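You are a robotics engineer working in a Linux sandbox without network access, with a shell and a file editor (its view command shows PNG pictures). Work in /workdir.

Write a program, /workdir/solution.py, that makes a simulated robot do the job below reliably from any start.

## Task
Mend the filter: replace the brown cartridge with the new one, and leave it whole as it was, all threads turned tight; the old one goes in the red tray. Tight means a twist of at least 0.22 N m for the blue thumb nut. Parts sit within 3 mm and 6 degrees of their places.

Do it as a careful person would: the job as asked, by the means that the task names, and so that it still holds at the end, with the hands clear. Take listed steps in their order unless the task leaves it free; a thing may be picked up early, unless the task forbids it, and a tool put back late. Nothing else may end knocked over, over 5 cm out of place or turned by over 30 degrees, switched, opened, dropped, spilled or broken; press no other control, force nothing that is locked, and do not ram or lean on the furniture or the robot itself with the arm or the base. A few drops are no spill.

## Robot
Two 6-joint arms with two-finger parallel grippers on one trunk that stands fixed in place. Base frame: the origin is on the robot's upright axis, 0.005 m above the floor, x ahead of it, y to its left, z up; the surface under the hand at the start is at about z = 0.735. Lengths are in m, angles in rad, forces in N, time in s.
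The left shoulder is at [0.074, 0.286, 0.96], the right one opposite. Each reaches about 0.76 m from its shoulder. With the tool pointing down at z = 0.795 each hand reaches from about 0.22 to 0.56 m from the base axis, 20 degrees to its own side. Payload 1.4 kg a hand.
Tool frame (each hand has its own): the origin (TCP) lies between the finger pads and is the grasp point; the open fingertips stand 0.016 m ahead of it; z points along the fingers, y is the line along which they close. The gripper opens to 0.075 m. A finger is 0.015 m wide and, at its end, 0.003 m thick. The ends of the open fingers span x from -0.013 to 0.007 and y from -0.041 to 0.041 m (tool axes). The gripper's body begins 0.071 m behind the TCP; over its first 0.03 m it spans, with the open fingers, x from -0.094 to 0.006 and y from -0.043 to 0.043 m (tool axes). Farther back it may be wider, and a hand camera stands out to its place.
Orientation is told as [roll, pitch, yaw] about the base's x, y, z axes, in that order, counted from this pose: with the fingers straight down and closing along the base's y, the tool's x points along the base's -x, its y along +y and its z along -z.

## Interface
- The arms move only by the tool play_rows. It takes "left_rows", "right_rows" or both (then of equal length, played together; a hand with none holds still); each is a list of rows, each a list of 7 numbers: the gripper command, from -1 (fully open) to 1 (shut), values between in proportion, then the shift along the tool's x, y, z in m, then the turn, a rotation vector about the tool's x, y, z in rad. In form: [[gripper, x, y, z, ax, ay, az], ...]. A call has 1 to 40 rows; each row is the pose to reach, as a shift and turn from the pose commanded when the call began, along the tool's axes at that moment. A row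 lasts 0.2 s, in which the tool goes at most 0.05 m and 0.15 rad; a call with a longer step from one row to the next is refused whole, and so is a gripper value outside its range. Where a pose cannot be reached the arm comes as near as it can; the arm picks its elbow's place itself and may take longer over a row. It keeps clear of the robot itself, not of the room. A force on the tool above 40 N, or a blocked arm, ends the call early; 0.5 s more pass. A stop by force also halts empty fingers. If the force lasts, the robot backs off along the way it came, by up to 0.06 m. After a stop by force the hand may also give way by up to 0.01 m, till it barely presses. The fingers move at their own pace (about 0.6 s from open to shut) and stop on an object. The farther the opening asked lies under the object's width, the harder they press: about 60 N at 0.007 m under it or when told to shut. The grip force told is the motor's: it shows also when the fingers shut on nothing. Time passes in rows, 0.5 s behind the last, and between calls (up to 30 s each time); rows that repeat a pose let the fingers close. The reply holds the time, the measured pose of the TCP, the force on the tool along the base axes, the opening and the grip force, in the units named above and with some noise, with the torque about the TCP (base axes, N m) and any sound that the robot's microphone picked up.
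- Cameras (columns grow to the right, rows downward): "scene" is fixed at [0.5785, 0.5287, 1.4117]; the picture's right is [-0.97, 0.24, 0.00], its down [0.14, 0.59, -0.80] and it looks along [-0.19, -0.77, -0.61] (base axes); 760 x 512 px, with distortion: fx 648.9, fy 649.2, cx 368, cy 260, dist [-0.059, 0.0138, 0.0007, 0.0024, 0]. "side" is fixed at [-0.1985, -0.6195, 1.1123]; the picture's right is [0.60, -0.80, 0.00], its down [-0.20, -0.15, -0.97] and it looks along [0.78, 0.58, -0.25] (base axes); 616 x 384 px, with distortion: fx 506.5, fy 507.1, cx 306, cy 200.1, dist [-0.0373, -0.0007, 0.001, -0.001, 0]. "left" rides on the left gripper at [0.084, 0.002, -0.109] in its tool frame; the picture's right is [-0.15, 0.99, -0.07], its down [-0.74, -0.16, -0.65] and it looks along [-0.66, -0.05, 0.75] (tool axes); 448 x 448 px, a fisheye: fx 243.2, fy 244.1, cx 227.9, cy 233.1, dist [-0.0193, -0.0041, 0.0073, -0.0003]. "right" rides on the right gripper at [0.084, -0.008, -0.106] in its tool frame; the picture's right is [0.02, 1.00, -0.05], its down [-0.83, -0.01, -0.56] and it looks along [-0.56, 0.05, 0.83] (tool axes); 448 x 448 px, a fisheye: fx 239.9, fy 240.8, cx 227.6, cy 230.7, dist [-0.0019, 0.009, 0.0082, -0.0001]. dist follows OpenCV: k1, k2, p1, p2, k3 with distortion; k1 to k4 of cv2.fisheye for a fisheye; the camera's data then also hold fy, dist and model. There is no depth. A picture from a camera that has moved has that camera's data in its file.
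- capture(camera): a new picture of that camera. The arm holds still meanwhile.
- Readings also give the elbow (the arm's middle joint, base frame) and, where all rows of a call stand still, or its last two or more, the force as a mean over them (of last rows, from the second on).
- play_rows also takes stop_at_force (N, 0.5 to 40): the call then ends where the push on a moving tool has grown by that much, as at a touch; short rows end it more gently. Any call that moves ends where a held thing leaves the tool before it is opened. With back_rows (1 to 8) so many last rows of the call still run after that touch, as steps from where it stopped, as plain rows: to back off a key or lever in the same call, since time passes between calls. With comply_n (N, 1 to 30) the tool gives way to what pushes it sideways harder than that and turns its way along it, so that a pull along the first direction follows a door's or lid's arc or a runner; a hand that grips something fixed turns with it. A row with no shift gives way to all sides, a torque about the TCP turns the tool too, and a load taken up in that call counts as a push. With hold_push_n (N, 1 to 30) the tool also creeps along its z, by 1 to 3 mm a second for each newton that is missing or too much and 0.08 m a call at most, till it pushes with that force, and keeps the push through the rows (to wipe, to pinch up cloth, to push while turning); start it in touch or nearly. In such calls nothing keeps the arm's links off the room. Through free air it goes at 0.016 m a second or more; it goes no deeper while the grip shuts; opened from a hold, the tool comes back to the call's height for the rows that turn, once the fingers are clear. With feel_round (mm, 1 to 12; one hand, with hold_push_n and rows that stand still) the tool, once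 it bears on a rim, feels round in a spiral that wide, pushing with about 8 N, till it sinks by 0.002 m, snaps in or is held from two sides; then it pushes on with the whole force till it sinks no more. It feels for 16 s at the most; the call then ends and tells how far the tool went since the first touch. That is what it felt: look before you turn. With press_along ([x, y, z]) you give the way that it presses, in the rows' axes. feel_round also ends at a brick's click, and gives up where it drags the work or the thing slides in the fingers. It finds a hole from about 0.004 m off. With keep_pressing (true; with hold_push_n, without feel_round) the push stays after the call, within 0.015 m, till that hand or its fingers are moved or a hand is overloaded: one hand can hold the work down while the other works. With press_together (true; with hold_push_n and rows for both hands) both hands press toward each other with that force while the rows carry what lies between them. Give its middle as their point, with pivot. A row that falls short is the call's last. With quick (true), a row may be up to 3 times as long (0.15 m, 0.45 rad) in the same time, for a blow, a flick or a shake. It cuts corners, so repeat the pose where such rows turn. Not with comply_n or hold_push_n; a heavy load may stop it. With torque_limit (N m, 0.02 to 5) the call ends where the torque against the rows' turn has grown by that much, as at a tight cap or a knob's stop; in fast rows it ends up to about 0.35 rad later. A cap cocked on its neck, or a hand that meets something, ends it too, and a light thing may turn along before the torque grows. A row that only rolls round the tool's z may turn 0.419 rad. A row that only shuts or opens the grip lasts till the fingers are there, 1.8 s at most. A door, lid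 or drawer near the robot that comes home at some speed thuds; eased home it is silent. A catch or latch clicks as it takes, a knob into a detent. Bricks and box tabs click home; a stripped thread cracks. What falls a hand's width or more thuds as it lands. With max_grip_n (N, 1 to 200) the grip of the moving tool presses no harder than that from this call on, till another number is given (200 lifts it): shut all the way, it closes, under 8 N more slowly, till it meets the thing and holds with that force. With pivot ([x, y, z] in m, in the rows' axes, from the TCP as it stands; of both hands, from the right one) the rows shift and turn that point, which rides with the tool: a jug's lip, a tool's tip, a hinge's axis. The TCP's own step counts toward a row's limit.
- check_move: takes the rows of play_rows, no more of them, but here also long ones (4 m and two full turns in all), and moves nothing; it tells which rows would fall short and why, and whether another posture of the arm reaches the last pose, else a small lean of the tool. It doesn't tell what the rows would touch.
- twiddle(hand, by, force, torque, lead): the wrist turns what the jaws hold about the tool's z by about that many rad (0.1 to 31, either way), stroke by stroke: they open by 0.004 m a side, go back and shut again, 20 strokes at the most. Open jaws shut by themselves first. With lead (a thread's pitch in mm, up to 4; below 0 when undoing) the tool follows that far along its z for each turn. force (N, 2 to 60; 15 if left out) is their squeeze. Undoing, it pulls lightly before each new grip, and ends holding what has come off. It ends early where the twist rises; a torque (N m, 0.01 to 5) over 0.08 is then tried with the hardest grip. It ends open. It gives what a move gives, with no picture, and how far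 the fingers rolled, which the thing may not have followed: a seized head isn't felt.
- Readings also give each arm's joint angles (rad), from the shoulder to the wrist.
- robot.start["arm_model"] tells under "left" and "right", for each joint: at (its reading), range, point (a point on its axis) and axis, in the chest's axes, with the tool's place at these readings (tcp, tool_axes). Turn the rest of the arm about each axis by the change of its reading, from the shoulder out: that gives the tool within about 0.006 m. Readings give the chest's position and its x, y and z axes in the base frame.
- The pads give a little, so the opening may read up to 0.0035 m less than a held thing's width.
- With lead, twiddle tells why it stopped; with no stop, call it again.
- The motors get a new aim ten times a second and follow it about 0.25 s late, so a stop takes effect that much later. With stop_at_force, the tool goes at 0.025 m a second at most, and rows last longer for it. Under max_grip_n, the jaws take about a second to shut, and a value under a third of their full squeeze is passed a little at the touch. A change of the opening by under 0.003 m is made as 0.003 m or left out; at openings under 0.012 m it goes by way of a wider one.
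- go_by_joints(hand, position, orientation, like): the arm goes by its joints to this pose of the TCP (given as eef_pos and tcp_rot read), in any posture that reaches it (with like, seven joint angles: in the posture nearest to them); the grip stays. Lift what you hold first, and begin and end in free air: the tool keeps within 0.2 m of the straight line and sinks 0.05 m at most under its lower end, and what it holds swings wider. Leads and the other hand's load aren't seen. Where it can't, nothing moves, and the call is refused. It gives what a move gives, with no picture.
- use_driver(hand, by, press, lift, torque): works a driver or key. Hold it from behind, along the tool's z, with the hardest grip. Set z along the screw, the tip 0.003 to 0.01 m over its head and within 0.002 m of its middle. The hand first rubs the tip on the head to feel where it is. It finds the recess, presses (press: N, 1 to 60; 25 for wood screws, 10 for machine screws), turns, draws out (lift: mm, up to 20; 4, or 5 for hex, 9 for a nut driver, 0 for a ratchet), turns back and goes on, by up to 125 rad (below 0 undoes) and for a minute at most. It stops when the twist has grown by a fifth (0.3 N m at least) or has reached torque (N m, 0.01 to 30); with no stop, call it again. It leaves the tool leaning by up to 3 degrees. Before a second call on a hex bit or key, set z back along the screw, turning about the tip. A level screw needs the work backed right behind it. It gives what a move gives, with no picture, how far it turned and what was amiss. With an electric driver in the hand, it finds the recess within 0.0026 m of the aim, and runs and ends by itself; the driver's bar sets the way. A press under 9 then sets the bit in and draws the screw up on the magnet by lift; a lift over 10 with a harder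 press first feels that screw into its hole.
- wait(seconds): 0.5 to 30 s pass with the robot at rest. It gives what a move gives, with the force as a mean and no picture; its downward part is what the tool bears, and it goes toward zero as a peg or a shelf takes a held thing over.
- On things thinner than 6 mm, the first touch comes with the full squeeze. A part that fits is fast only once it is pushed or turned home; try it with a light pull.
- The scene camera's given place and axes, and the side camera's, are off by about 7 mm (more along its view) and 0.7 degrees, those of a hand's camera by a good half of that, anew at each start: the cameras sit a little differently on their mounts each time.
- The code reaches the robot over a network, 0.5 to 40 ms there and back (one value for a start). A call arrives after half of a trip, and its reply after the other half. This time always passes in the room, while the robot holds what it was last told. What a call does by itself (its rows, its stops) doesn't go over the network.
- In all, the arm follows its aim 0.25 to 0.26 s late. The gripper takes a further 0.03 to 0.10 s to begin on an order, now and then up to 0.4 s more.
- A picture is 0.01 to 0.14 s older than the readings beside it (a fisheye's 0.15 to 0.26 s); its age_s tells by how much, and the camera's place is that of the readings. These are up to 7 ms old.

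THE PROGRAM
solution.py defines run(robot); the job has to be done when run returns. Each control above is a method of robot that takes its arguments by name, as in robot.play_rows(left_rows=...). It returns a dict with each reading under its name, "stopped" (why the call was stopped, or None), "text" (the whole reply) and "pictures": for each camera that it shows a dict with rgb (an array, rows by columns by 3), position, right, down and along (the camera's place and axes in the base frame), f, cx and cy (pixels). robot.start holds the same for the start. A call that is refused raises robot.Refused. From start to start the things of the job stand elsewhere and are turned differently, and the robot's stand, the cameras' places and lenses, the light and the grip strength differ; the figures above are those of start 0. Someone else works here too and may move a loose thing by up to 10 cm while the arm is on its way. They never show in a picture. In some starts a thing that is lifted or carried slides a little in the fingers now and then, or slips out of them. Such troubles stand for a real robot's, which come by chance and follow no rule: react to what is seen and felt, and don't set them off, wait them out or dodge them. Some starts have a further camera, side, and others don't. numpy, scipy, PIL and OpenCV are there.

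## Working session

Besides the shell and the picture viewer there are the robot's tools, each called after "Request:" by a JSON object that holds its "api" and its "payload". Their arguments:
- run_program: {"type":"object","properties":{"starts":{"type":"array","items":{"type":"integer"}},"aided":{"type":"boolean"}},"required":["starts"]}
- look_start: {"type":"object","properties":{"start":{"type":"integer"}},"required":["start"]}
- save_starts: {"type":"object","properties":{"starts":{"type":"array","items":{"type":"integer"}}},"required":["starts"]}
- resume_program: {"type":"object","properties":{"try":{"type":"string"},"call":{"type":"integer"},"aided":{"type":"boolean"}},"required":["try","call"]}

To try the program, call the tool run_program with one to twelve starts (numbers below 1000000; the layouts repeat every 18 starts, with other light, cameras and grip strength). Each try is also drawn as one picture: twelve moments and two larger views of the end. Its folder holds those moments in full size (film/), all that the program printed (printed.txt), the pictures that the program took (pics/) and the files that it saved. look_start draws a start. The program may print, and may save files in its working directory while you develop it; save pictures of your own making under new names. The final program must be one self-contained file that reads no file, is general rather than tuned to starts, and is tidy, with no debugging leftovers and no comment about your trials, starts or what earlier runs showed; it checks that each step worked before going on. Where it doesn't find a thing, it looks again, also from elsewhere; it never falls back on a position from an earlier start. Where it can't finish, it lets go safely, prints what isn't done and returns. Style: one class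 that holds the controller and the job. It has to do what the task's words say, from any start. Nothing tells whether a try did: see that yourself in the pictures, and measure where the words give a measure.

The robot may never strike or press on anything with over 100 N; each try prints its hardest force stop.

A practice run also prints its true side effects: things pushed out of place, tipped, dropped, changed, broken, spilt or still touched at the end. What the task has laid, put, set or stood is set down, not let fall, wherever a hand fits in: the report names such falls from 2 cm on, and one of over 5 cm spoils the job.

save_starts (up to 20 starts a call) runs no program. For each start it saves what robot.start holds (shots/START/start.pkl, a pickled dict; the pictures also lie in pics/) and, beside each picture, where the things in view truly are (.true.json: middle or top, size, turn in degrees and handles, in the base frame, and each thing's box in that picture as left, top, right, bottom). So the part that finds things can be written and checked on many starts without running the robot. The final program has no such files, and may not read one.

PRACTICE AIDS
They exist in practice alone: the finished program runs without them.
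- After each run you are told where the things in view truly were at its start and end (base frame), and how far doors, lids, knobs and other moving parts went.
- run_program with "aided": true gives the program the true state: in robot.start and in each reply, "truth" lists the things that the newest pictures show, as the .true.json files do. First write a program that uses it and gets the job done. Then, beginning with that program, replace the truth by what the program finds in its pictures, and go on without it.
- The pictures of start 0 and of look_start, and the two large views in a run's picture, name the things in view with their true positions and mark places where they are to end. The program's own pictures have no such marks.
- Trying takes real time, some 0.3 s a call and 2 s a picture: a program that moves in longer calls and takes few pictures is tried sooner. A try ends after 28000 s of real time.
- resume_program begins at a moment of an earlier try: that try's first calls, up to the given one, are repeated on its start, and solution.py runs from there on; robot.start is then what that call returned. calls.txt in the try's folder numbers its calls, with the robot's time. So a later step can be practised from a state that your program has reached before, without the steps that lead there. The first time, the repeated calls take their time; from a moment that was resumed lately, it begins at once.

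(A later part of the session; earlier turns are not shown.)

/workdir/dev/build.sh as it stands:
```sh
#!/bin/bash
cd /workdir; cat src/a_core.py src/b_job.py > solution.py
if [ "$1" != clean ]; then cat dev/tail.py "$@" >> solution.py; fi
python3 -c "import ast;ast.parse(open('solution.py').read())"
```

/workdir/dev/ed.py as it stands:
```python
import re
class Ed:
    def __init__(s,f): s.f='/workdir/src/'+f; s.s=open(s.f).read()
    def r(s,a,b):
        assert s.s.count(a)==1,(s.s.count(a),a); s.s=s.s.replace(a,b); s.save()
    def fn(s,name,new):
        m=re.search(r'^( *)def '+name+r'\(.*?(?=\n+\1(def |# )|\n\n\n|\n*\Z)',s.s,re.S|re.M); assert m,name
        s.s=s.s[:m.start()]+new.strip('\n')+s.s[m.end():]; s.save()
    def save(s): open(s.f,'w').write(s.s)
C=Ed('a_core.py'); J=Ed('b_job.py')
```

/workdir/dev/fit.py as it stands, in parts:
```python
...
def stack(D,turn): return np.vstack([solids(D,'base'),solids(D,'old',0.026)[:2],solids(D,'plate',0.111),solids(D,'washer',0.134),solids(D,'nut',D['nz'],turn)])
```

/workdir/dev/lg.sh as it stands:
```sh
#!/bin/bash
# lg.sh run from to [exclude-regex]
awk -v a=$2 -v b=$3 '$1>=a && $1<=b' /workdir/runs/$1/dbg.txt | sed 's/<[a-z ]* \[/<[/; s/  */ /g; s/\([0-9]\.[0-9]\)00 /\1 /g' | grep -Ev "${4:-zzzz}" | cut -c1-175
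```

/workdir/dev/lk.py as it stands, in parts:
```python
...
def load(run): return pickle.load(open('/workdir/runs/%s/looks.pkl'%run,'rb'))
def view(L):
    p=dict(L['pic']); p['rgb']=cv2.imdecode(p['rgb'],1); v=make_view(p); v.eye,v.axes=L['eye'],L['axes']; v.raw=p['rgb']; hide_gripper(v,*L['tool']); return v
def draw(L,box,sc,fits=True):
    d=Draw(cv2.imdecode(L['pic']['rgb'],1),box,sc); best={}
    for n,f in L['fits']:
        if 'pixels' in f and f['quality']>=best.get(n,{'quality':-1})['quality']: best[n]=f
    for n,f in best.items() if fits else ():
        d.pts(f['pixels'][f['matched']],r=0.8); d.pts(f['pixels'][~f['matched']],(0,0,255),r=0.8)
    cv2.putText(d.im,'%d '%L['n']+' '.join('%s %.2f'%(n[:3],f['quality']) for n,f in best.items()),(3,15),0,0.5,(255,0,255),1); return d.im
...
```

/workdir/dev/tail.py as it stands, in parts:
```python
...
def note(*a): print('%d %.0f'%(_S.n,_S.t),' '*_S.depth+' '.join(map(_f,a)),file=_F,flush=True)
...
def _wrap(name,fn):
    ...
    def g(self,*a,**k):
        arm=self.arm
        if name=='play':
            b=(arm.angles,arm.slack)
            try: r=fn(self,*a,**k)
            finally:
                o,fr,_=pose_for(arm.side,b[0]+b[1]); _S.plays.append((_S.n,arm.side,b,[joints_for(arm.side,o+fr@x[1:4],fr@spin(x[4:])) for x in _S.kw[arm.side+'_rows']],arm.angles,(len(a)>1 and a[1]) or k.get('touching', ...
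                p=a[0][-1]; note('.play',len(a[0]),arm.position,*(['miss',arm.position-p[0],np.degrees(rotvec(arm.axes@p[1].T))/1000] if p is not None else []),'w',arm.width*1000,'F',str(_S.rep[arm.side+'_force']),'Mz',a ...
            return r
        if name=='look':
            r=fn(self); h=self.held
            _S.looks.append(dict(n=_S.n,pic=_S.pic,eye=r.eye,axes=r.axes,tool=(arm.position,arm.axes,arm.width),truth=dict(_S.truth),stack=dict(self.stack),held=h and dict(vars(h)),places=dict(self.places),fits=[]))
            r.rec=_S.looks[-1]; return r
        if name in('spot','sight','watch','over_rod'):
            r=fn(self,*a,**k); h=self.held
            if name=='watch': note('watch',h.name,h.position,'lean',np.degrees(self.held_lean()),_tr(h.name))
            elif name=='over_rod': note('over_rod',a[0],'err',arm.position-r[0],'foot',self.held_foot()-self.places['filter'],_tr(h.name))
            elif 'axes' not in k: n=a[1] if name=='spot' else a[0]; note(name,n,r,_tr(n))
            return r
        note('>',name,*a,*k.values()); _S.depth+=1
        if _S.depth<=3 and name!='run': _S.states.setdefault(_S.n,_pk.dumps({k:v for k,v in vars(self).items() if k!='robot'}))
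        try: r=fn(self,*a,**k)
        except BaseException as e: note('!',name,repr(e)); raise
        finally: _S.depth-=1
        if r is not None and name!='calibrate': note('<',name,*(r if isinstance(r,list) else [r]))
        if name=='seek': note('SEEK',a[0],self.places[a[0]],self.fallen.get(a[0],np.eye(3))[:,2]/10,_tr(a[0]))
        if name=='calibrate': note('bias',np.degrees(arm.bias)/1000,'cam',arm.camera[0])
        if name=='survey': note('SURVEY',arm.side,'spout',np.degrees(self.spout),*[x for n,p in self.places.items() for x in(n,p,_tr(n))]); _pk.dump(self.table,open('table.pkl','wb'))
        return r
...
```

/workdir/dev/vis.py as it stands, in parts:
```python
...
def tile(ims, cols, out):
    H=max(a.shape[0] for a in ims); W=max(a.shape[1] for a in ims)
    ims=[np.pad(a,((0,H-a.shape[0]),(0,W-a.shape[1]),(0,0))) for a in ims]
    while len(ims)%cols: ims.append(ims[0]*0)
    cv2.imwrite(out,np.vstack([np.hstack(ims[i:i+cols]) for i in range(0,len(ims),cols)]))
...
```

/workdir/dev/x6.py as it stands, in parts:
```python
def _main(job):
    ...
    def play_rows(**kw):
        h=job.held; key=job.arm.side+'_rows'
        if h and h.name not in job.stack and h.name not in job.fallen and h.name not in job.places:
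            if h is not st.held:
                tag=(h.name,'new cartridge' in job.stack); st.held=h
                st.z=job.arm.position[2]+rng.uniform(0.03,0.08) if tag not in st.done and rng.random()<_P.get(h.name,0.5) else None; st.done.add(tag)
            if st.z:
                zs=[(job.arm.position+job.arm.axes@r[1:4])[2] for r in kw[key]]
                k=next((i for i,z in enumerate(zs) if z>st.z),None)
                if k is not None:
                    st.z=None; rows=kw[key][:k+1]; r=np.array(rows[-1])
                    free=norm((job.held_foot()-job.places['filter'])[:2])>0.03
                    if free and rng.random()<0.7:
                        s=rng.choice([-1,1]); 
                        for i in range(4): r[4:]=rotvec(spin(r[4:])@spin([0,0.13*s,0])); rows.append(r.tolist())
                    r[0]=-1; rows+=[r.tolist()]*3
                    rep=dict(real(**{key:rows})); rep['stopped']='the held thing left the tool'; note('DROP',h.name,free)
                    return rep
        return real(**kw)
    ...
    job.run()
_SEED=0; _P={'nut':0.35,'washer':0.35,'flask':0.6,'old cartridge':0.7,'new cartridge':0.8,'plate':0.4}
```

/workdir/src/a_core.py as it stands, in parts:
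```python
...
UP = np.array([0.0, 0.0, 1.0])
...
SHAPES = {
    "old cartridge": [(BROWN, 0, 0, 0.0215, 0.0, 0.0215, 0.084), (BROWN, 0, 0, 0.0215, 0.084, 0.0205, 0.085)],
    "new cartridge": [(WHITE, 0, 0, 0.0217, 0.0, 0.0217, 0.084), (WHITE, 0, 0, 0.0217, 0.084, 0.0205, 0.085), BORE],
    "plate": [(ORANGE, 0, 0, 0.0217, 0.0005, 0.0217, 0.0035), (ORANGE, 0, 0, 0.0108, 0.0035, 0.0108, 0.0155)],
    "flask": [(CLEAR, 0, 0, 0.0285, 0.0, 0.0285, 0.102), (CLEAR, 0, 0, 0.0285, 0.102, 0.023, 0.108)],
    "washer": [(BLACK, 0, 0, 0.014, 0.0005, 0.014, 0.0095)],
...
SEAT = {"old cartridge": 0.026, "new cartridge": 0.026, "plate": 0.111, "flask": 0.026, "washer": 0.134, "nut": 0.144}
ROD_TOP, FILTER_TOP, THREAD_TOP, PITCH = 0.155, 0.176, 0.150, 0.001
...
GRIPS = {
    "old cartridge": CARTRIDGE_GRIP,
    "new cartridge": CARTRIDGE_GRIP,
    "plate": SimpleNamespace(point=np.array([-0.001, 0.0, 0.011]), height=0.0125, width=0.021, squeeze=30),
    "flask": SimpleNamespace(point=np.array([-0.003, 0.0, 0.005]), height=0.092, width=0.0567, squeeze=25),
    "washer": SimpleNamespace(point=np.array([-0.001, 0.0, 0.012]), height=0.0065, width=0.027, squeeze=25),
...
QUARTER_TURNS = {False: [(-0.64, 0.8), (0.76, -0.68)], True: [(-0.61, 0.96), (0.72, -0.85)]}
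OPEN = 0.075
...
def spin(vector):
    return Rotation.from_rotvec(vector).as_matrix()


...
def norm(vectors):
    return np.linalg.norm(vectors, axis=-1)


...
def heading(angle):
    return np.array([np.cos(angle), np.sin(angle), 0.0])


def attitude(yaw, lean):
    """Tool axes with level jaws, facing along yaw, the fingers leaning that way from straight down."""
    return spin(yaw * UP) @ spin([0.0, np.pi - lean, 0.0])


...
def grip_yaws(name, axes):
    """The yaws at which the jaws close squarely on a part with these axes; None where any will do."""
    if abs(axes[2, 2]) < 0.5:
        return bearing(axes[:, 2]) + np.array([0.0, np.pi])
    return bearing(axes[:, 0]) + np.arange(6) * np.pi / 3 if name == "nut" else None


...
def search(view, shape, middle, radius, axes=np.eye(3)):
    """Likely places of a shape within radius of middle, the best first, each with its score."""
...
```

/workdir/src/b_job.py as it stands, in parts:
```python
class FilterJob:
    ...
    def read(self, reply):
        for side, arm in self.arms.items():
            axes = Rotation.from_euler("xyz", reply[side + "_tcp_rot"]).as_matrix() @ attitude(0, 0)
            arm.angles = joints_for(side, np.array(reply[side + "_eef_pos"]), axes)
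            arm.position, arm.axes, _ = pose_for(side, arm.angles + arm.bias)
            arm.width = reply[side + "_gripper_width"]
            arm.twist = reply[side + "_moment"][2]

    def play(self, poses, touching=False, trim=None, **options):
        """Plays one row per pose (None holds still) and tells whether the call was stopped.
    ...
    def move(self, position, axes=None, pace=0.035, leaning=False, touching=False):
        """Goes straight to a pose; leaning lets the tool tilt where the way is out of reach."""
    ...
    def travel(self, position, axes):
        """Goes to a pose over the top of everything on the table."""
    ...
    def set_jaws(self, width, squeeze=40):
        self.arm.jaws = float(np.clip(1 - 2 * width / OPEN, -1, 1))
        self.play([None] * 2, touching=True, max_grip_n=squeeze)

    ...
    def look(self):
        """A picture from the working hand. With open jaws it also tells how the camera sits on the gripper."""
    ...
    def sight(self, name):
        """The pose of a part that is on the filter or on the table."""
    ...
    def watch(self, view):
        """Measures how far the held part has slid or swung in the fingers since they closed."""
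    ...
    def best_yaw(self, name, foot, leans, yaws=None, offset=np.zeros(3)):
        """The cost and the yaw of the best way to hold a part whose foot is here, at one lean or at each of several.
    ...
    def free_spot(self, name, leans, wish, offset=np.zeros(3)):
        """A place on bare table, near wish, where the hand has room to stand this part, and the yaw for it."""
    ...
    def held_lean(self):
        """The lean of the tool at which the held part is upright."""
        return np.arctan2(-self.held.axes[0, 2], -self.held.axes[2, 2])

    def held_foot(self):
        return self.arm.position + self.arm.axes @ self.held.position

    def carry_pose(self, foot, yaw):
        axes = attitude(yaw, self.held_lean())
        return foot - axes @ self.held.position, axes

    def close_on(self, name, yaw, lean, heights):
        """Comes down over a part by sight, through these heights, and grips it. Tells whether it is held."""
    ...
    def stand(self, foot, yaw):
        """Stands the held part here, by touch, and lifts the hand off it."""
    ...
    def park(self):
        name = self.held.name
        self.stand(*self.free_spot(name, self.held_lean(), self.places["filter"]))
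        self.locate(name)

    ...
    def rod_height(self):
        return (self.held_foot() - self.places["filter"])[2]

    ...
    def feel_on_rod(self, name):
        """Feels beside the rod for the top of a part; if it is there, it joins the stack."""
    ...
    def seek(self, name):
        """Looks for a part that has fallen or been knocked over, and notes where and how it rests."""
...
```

```bash
cd /workdir && python3 - <<'E'
import sys; sys.path[:0]=['dev']
from lk import *
ims=[]
for run,ns in (('021_start29',(418,420)),('021_start30',(557,559,578,580)),('021_start25',(229,)),('016_start3',(28,))):
    Ls=load(run)
    for n in ns: ims.append(draw(min(Ls,key=lambda L:abs(L['n']-n)),(0,0,448,448),0.9))
tile(ims,4,'pics/o.png')
E
```

```text
(no output)
```

View /workdir/pics/o.png

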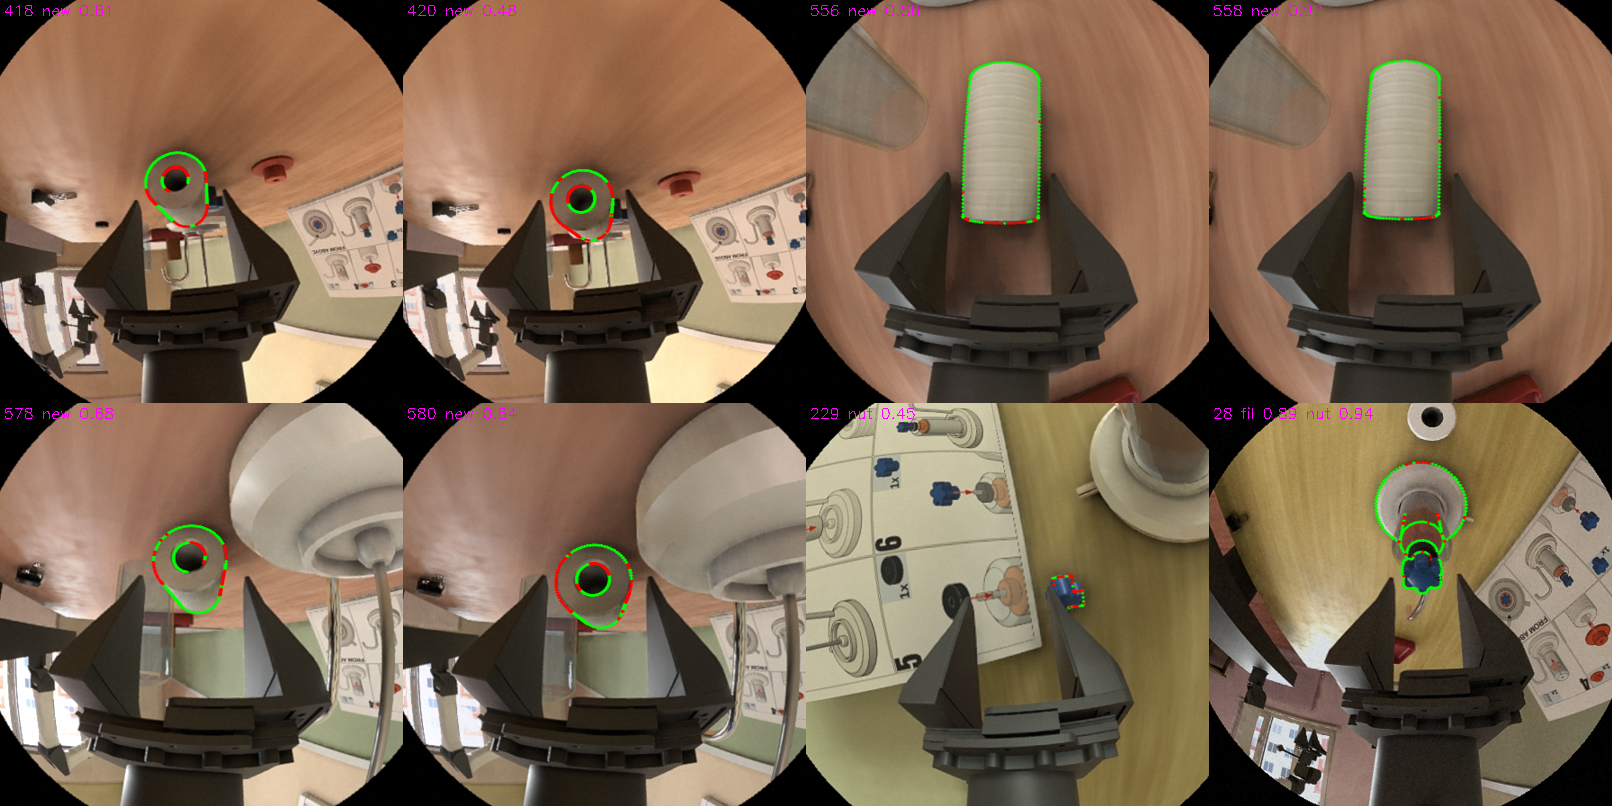

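```bash
cd /workdir && cat > dev/slide.py <<'E'
import re,os,sys,numpy as np
for r in sorted(os.listdir('/workdir/runs')):
    if r<sys.argv[1]: continue
    last=None;o=[];k=0
    for l in open('/workdir/runs/%s/dbg.txt'%r):
        if 'close_on True' in l: last=None; t0=int(l.split()[1])
        if '> take' in l or '> turn_over' in l: k+=1
        if 'STOPPED' in l and 'left the tool' in l: o.append('OUT#%d@%s +%ds'%(k,l.split()[0],int(l.split()[1])-t0))
        m=re.search(r'watch ([a-z ]+) \[(.*?)\] lean (\S+)',l)
        if m:
            p=np.array(m[2].split(),float); le=np.radians(float(m[3]))
            if last is not None and np.linalg.norm(p-last)>2.2: o.append('%s#%d@%s +%ds %s'%(m[1][:3],k,l.split()[0],int(l.split()[1])-t0,(p-last).round(1)))
            last=p
    if o: print(r,*o,sep='; ')
E
python3 dev/slide.py 014; dev/lg.sh 021_start31 699 705 'spot|set_jaws';  dev/lg.sh 021_start24 871 1000 'spot|set_jaws|play|sight|> (seek|turn|let|lower)|lower' | head -30
```

```text
014_start0; OUT#2@236 +37s
014_start14; fla#8@527 +11s [-1.1  0.8  6.3]; fla#8@529 +12s [ 1.2 -0.5 -5.7]; fla#8@533 +15s [-1.2  0.5  6. ]
014_start5; fla#3@265 +10s [ 1.1  0.5 -6.4]; fla#8@509 +9s [ 1.4  0.5 -6.6]
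016_start10; new#6@292 +10s [ 0.6  0.1 -2.4]
016_start3; fla#8@465 +8s [-0.8  0.9  5.2]
016_start4; pla#7@371 +9s [0.4 0.  3. ]
016_start6; OUT#6@340 +5s
016_start7; nut#10@622 +24s [-2.1 -0.5  1.7]
017_start11; fla#8@475 +9s [-1.2 -1.   7.7]
017_start12; fla#8@466 +9s [-1.6 -0.1  5.4]
017_start17; OUT#8@433 +4s
017_start20; old#5@320 +14s [-5.5  0.3  3.2]; nut#10@616 +52s [ 0.9  1.  -1.8]
017_start21; nut#10@621 +51s [-2.1 -0.3  2. ]
017_start22; fla#8@422 +9s [-0.9  0.7  4. ]
017_start23; nut#10@693 +29s [-2.3  0.1  2.1]
021_start26; nut#13@650 +11s [-1.1  0.   2. ]
021_start29; fla#3@245 +14s [ 1.6 -0.1 -7.3]
021_start30; OUT#13@563 +7s
021_start31; old#8@418 +12s [0.3 0.  3.6]; OUT#17@705 +4s; fla#20@807 +10s [-1.5 -0.1  5.8]; fla#20@809 +12s [ 1.5  0.2 -5.6]
699 824 .play 4 [476.8 315.1 756.5] w 74.5 F [-2.4, -0.1, 0.0] Mz -0.020
700 824 sight flask p=[390.2 308.7 754.5] q=0.686 s=0.829 tilt[57.1 4.2] <[0.44, 0.32] z[0.72, 0.8] y-85.0 t90>
701 826 .play 4 [478.6 315.7 756.6] w 74.8 F [-1.0, 0.4, 1.1] Mz -0.050
702 826 sight flask p=[390.2 309.4 754.8] q=0.753 s=0.852 tilt[57.1 4.0] <[0.44, 0.32] z[0.72, 0.8] y-85.0 t90>
703 828 .play 2 [478.3 315.6 756.5] w 57.1 F [-1.0, 0.4, 0.4] Mz 0.010
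703 828 < close_on True
704 830 .play 7 [473.8 315.2 776.2] w 57.1 F [0.1, 0.4, -2.8] Mz 0.000
705 832 STOPPED stopped in row 6 (left hand): the held thing left the tool; the commanded pose is now the measured one
705 832 .play 7 [474.4 315.6 850.8] w 29.3 F [1.3, 0.7, -0.2] Mz -0.010
705 832 ! turn_over RuntimeError('the flask slipped out of the fingers')
705 832 ! recover RuntimeError('the flask slipped out of the fingers')
705 832 > recover flask
871 999 SEEK nut [250.8 39.5 747.1] [0.0 -0.0 -100.0] <[0.239, 0.046] z[0.732, 0.758] y174.0 t180>
873 1006 > close_on nut -1.161 0.0 (0.045 0.022 0.008 0.000)
887 1017 < close_on True
889 1021 > stand [323.2 -9.8 724.1] -0.867
893 1027 watch nut [-1.7 -0.1 21.4] lean 0.0 <[0.314, -0.009] z[0.774, 0.8] y-169.0 t180>
910 1050 SEEK nut [328.6 -11.8 745.5] [0.0 -0.0 -100.0] <[0.315, -0.004] z[0.732, 0.758] y-169.0 t180>
912 1056 > close_on nut 0.183 0.760 (0.045 0.022 0.008 0.000)
929 1067 < close_on False
936 1081 SEEK nut [327.4 -10.7 747.4] [0.0 -0.0 -100.0] <[0.315, -0.004] z[0.732, 0.758] y-169.0 t180>
938 1087 > close_on nut -0.869 0.760 (0.045 0.022 0.008 0.000)
953 1100 < close_on True
955 1103 > stand [383.2 290.2 724.1] 0.842
959 1114 watch nut [-8.0 0.0 16.4] lean -38.961 <[0.38, 0.286] z[0.768, 0.815] y-45.0 t98>
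974 1137 SEEK nut [397.6 304.9 749.5] [0.0 0.0 -100.0] <[0.385, 0.302] z[0.72, 0.772] y-4.0 t63>
976 1144 > close_on nut 0.2 0.760 (0.045 0.022 0.008 0.000)
982 1152 < close_on False
988 1162 SEEK nut [397.7 304.6 749.2] [-0.0 0.0 -100.0] <[0.385, 0.302] z[0.72, 0.772] y-4.0 t63>
990 1168 > close_on nut 0.204 0.760 (0.045 0.022 0.008 0.000)
994 1173 < close_on False
1000 1183 SEEK nut [396.9 304.7 750.5] [0.0 0.0 -100.0] <[0.385, 0.302] z[0.72, 0.772] y-4.0 t63>
```

```bash
cd /workdir && dev/lg.sh 014_start0 232 238 'spot|give' | head -14; python3 - <<'E'
import sys,re,os; sys.path[:0]=['dev']
from lk import *
o=[]
for r in sorted(os.listdir('runs')):
    if r<'014': continue
    cur=None;x=[]
    for l in open('runs/%s/dbg.txt'%r):
        m=re.search(r'> take (\w+)',l)
        if m: cur=m[1]
        m=re.search(r'over_rod 0.026 .*foot \[\S+ \S+ (\S+)\].* z\[(\S+),',l)
        if m and cur=='flask': x.append((m[1],m[2]))
    if x: o.append(r[9:]+':'+','.join('%s(%+d)'%(a,round(1000*(float(b)-float(x[-1][1])))) for a,b in x))
print(*o)
ims=[]
for run,ns in (('014_start14',(523,527,529)),('017_start11',(471,475)),('014_start5',(261,265)),('021_start29',(245,))):
    Ls=load(run)
    for n in ns: ims.append(draw(min(Ls,key=lambda L:abs(L['n']-n)),(110,60,350,330),1.65))
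tile(ims,4,'pics/o.png')
E
```

```text
232 258 sight washer p=[467.8 -13.7 853.8] q=0.949 r=-0.0 tilt[0.2 0.0] <[0.46, -0.021] z[0.869, 0.879] y-115.0 t0>
233 260 .play 4 [464.6 -16.2 873.8] w 44.8 F [1.6, 0.1, 3.1] Mz 0.020
234 260 sight washer p=[468.3 -14.0 853.6] q=0.937 r=-0.0 tilt[0.1 0.1] <[0.46, -0.021] z[0.869, 0.879] y-115.0 t0>
235 261 .play 4 [466.9 -15.6 873.5] w 45.0 F [2.3, 0.6, 6.3] Mz -0.010
235 261 > set_jaws 0.0 25
236 263 STOPPED stopped in row 1 (right hand): the held thing left the tool; the commanded pose is now the measured one
236 263 .play 2 [467.9 -15.4 875.1] w 26.2 F [-4.1, -1.6, 0.6] Mz -0.070
236 263 < close_on True
237 265 .play 8 [467.6 -14.9 906.4] w 26.2 F [-0.9, -0.9, -0.2] Mz 0.010
238 265 watch washer [4.1 0.1 20.9] lean 16.491 <[0.459, -0.021] z[0.9, 0.911] y-114.0 t0>
238 265 > park
238 265 > stand [361.1 97.8 718.9]
10:25.9(+0) 2:25.2(+0) 3:21.9(+0) 4:24.8(+0) 7:47.2(+16),43.9(+12),30.4(+0) 8:25.3(+0) 9:25.9(+0) 11:27.6(+0) 12:21.4(+0) 13:25.5(+0) 15:25.1(+0) 16:25.7(+0) 19:24.9(+0) 20:25.4(+0) 21:26.5(+0) 22:31.6(+1),30.3(+0) 23:44.9(+19),43.2(+17),39.1(+13),26.5(+0) 17:25.8(+0) 24:25.6(+0) 26:25.2(+0) 31:26.5(+0)
```

View /workdir/pics/o.png

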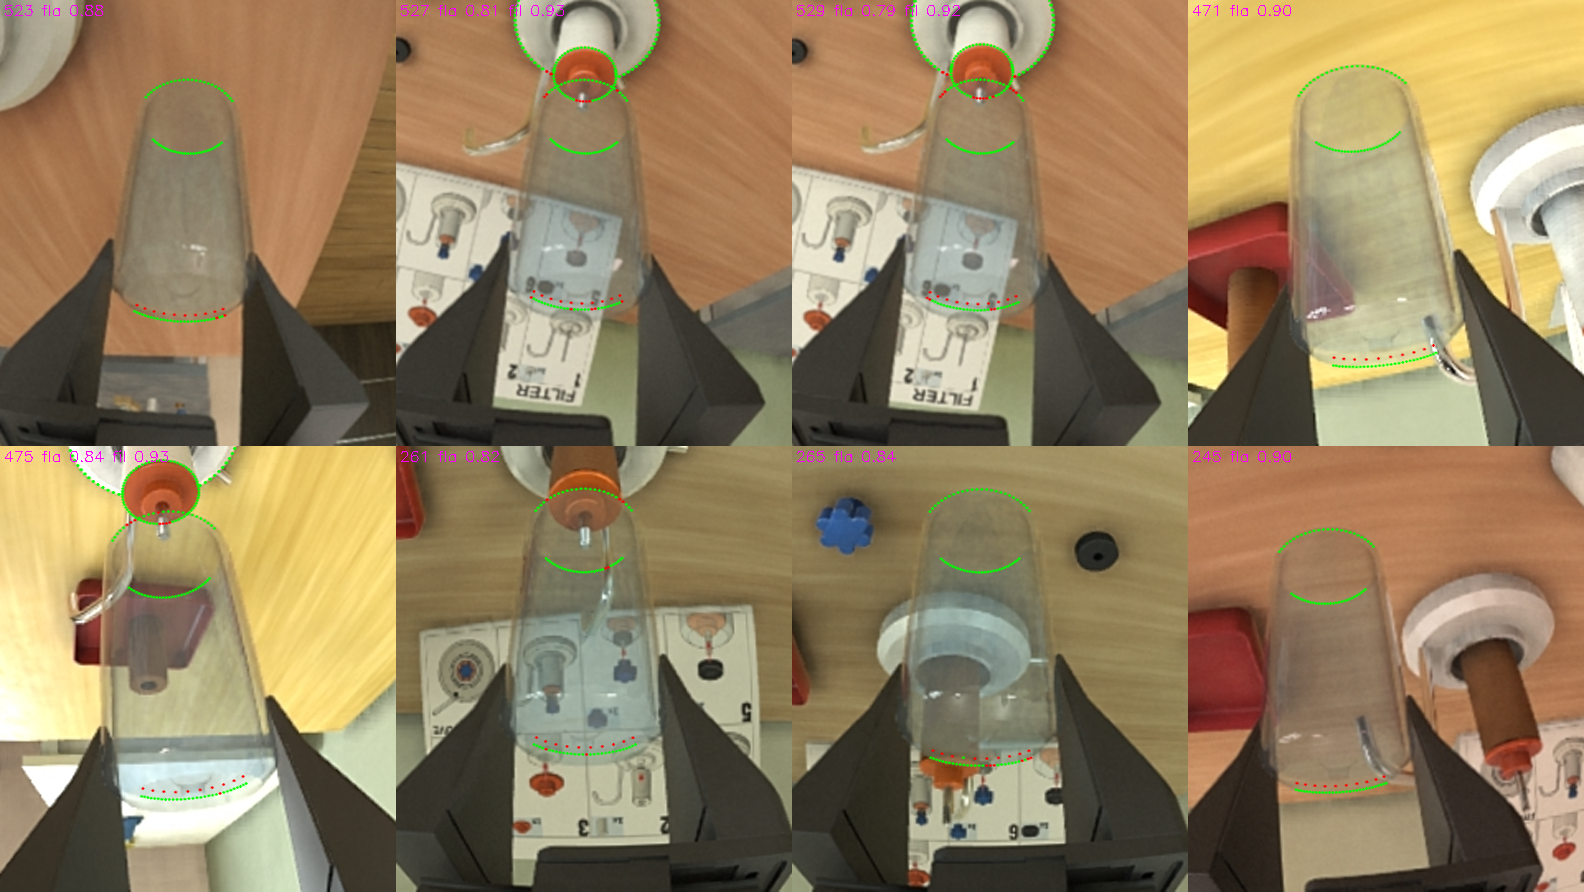

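```bash
cd /workdir && PYTHONPATH=dev python3 - <<'E'
from ed import *
C.r('''    step = 1.5 * norm(points - view.eye).mean() / view.focal[0]
''','''    step = max(1.5 * norm(points - view.eye).mean() / view.focal[0], radius / 60)
''')
C.r('"flask": 0.0045}','"flask": 0.0065}')
C.fn('resting_poses','''
def length_of(name):
    return SHAPES[name][-1][6]


def middle_of(name, part):
    return part.position + length_of(name) / 2 * part.axes[:, 2]


def is_upright(axes):
    return axes[2, 2] > 0.8


def is_lying(axes):
    return abs(axes[2, 2]) < 0.8


def foot_height(name, axes):
    """How high over the table the foot of a part is when it rests with these axes."""
    rims = np.array(SHAPES[name])[:, 3:].reshape(-1, 2)
    return max(rims @ [norm(axes[:2, 2]), -axes[2, 2]])


def resting_poses(name):
    """The ways in which a part may come to rest: its axes, and its foot from the point of the table under its middle."""
    ways = [np.eye(3)] + [spin([0.0, np.pi, 0.0])] * (name in ("nut", "plate"))
    for yaw in np.radians(np.arange(0, {"nut": 360, "plate": 0}.get(name, 180), 15)):
        ways.append(spin(yaw * UP) @ spin([0.0, 1.1 if name == "nut" else np.pi / 2, 0.0]) @ spin(np.pi / 6 * UP))
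    return [(axes, np.r_[-length_of(name) / 2 * axes[:2, 2], foot_height(name, axes)]) for axes in ways]
''')
C.r('''def middle_of(name, part):
    return part.position + SHAPES[name][-1][6] / 2 * part.axes[:, 2]


''','')
C.r('if abs(axes[2, 2]) < 0.5:','if is_lying(axes):')
C.r('and axes[2, 2] > 0.5:','and is_upright(axes):')
C.fn('as_if_upright','''
def as_if_upright(name, part):
    """The foot of an upright part that would be gripped at the same place as this one."""
    if is_upright(part.axes):
        return part.position
    grip, table = GRIPS[name], part.position[2] - foot_height(name, part.axes)
    hold = part.position + grip.height * part.axes[:, 2]
    return np.r_[hold[:2], max(hold[2], table + 0.019 - grip.point[2]) - grip.height]
''')
J.r('and axes[2, 2] > 0.5:','and is_upright(axes):')
J.r('fallen = axes[2, 2] < 0.5','fallen = not is_upright(axes)')
J.r('place[2] + SHAPES[name][-1][6]','place[2] + length_of(name)')
J.r('''if self.held and (arm.width < 0.4 * self.held.width or "left the tool" in str(reply["stopped"])):''','''if self.held and arm.width < 0.4 * self.held.width:''')
J.r('''+ [None], touching):
                raise''','''+ [None], touching):
                self.play([None] * 5, touching=True)
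                raise''')
J.r('''            part = self.sight(name)
            yaws''','''            if height > 0.01 or name not in self.fallen:
                part = self.sight(name)
            yaws''')
J.r('''        rise = 0.025
        if name in self.stack:
            rise = self.places["filter"][2] + ROD_TOP + 0.012 - self.held_foot()[2]
            del self.stack[name]
        self.places.pop(name, None)
        self.move(arm.position + rise * UP, pace=0.008, touching=True)
        self.watch(self.look())
''','''        self.lift()
        self.watch(self.look())

    def lift(self):
        """Raises the held part gently off the table, or off the rod."""
        self.stack.pop(self.held.name, None)
        self.places.pop(self.held.name, None)
        rise = ROD_TOP + 0.012 - self.rod_height() if self.at_rod(self.held_foot()) else 0.025
        self.move(self.arm.position + max(rise, 0.0) * UP, pace=0.008, touching=True)
''')
J.r('''            self.move(arm.position + (ROD_TOP + 0.012 - self.rod_height()) * UP, pace=0.008, touching=True)
''','''            self.lift()
''')
J.r('''        on_rod = norm((foot - base)[:2]) < 0.02
''','''        on_rod = self.at_rod(foot)
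''')
J.r('''    def grip_pose(''','''    def at_rod(self, foot):
        return norm((foot - self.places["filter"])[:2]) < 0.025

    def grip_pose(''')
J.r('''[(0, 0), (0, 0), (-1, 0), (1, 0), (0, 1), (0, -1), (-2, 0), (2, 0)]''','''[(0, 0), (0, 0), (-1, 0), (1, 0), (0, 1), (0, -1)]''')
J.r('''        if self.sight(name).rise > 0.003:
            raise RuntimeError(f"the {name} does not sit down in its place")
''','''        if name == "flask":
            self.feel_on_rod(name)
        if self.stack[name] > SEAT[name] or self.sight(name).rise > 0.003:
            raise RuntimeError(f"the {name} does not sit down in its place")
''')
J.r('''        """Feels beside the rod for the top of a part; if it is there, it joins the stack."""
        arm, length = self.arm, SHAPES[name][-1][6]''','''        """Feels beside the rod for the top of a part; if it is there, it is noted in the stack at that height."""
        arm, length = self.arm, length_of(name)''')
J.r('''                self.stack[name] = foot if foot > SEAT[name] + 0.005 else SEAT[name]
                del self.places[name]
''','''                self.stack[name] = foot if foot > SEAT[name] + 0.006 else SEAT[name]
                self.places.pop(name, None)
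''')
J.r('''self.places["filter"], SHAPES[name][-1][6]''','''self.places["filter"], length_of(name)''')
J.r('''if abs(axes[2, 2]) < 0.5 and name''','''if is_lying(axes) and name''')
J.r('''{name: axes} if axes[2, 2] < 0.5 else {}''','''{} if is_upright(axes) else {name: axes}''')
J.fn('turn_over','''
    def turn_over(self, name):
        """Turns a fallen part upright, or as far that way as the wrist goes; where it cannot, it lays it somewhere better."""
        arm, grip = self.arm, GRIPS[name]
        part = SimpleNamespace(position=self.places[name], axes=self.fallen[name])
        foot, yaws = as_if_upright(name, part), grip_yaws(name, part.axes)
        if yaws is None:
            raise RuntimeError(f"the {name} lies upside down")
        choices = []
        for yaw, leans in zip(yaws, 3 * QUARTER_TURNS[grip.height > 0.05]):
            first, last = np.array(leans) * min(1.0, np.arccos(part.axes[2, 2]) / np.ptp(leans))
            for lean in (first, 0.0, 0.2, 0.4, 0.6):
                cost, turned = self.best_yaw(name, foot, lean, np.array([yaw]))
                choices.append((cost + (lean != first) * (2 + lean), turned, lean, first, last))
        _, yaw, lean, first, last = min(choices)
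        arm.jaws = max(-1.0, 1 - 2 * (grip.width + 0.022) / OPEN)
        self.travel(*self.grip_pose(name, foot + 0.07 * UP, yaw, lean))
        if not self.close_on(name, yaw, lean, (0.045, 0.025, 0.012, 0.0)):
            return
        held, turns = self.held, lean == first
        stands = turns and is_lying(part.axes)
        middle, held.axes = middle_of(name, held), attitude(0.0, last if turns else lean).T
        held.position = middle - (length_of(name) if stands else grip.width) / 2 * held.axes[:, 2]
        self.lift()
        offset = (grip.point - held.position) @ held.axes - grip.height * UP
        spot, yaw = self.free_spot(name, last if stands else [self.held_lean(), first], self.places["filter"], offset)
        self.travel(*self.carry_pose(spot + 0.04 * UP, yaw))
        self.stand(spot, yaw)
        if not stands:
            self.places[name] += np.sign(first) * length_of(name) / 2 * heading(yaw)
''')
J.fn('recover','''
    def recover(self, name):
        """Frees the hand after a mishap, and brings a part that has got away back to where it can be taken."""
        if self.held and name not in self.stack:
            self.lift()
            self.stand(*self.free_spot(name, self.held_lean(), self.places["filter"]))
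        else:
            self.held = None
            self.set_jaws(GRIPS[name].width + 0.018)
            self.move(self.arm.position + 0.02 * UP, pace=0.01, leaning=True)
        if name not in self.stack and self.at_rod(self.places[name]):
            self.feel_on_rod(name)
        if name in self.stack:
            return
        for _ in range(6):
            self.seek(name)
            if not self.fallen:
                return
            self.turn_over(name)
        raise RuntimeError(f"the {name} could not be stood upright")
''')
J.r('''            if self.held and self.held.name not in self.stack:
                self.park()''','''            if self.held and self.held.name not in self.stack:
                self.lift()
                self.park()''')
J.r('''            except RuntimeError as trouble:
                if attempt''','''            except (RuntimeError, self.robot.Refused) as trouble:
                if attempt''')
# survey: sightings must agree
J.r('''            if cartridge and cartridge.score > 0.55 and norm(cartridge.position - middle) > 0.07:
                cartridges.append(cartridge)
            if tray is not None:
                trays.append((norm(tray - views[-1].eye), tray))
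            agreed = [one for one in cartridges if sum(norm(one.position - other.position) < 0.02 for other in cartridges) > 1]
            if index >= 2 and agreed and trays:
                break
''','''            if cartridge and cartridge.score > 0.55 and norm(cartridge.position - middle) > 0.07:
                cartridges.append((cartridge.score, cartridge.position))
            if tray is not None:
                trays.append((-norm(tray - views[-1].eye), tray))
            if index >= 2 and cartridges and trays and min(most_seen(cartridges, 0.02)[0], most_seen(trays, 0.05)[0]) > 1:
                break
''')
J.r('''        self.places["new cartridge"] = max(agreed or cartridges, key=lambda fit: fit.score).position
        self.places["tray"] = min(trays, key=lambda seen: seen[0])[1]
''','''        self.places["new cartridge"], self.places["tray"] = most_seen(cartridges, 0.02)[1], most_seen(trays, 0.05)[1]
''')
C.r('''def gripper_points(''','''def most_seen(sightings, within):
    """Of (merit, place) pairs, how many agree at most, and the best place among those."""
    counts = [sum(norm(place - other) < within for _, other in sightings) for _, place in sightings]
    count, (_, place) = max(zip(counts, sightings), key=lambda entry: (entry[0], entry[1][0]))
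    return count, place


def gripper_points(''')
E
python3 - <<'E'
s=open('/workdir/dev/x6.py').read()
s=s.replace("rep['stopped']='the held thing left the tool';","rep['stopped']='the held thing was let fall';")
s=s.replace("_SEED=0; _P={'nut':0.35,'washer':0.35,'flask':0.6,'old cartridge':0.7,'new cartridge':0.8,'plate':0.4}","_SEED=1; _P={'nut':0.5,'washer':0.4,'flask':0.4,'old cartridge':0.3,'new cartridge':0.7,'plate':0.3}")
open('/workdir/dev/x6.py','w').write(s)
s=open('/workdir/dev/tail.py').read()
s=s.replace("""        if name=='seek':""","""        if name=='lower' and not self.held: note('FELT',(arm.position+arm.axes[:,2]*0.016-self.places['filter'])[2]*1000-6*norm(arm.axes[:2,2]))
        if name=='seek':""")
open('/workdir/dev/tail.py','w').write(s)
E
dev/build.sh dev/x6.py
```

```text
(no output)
```

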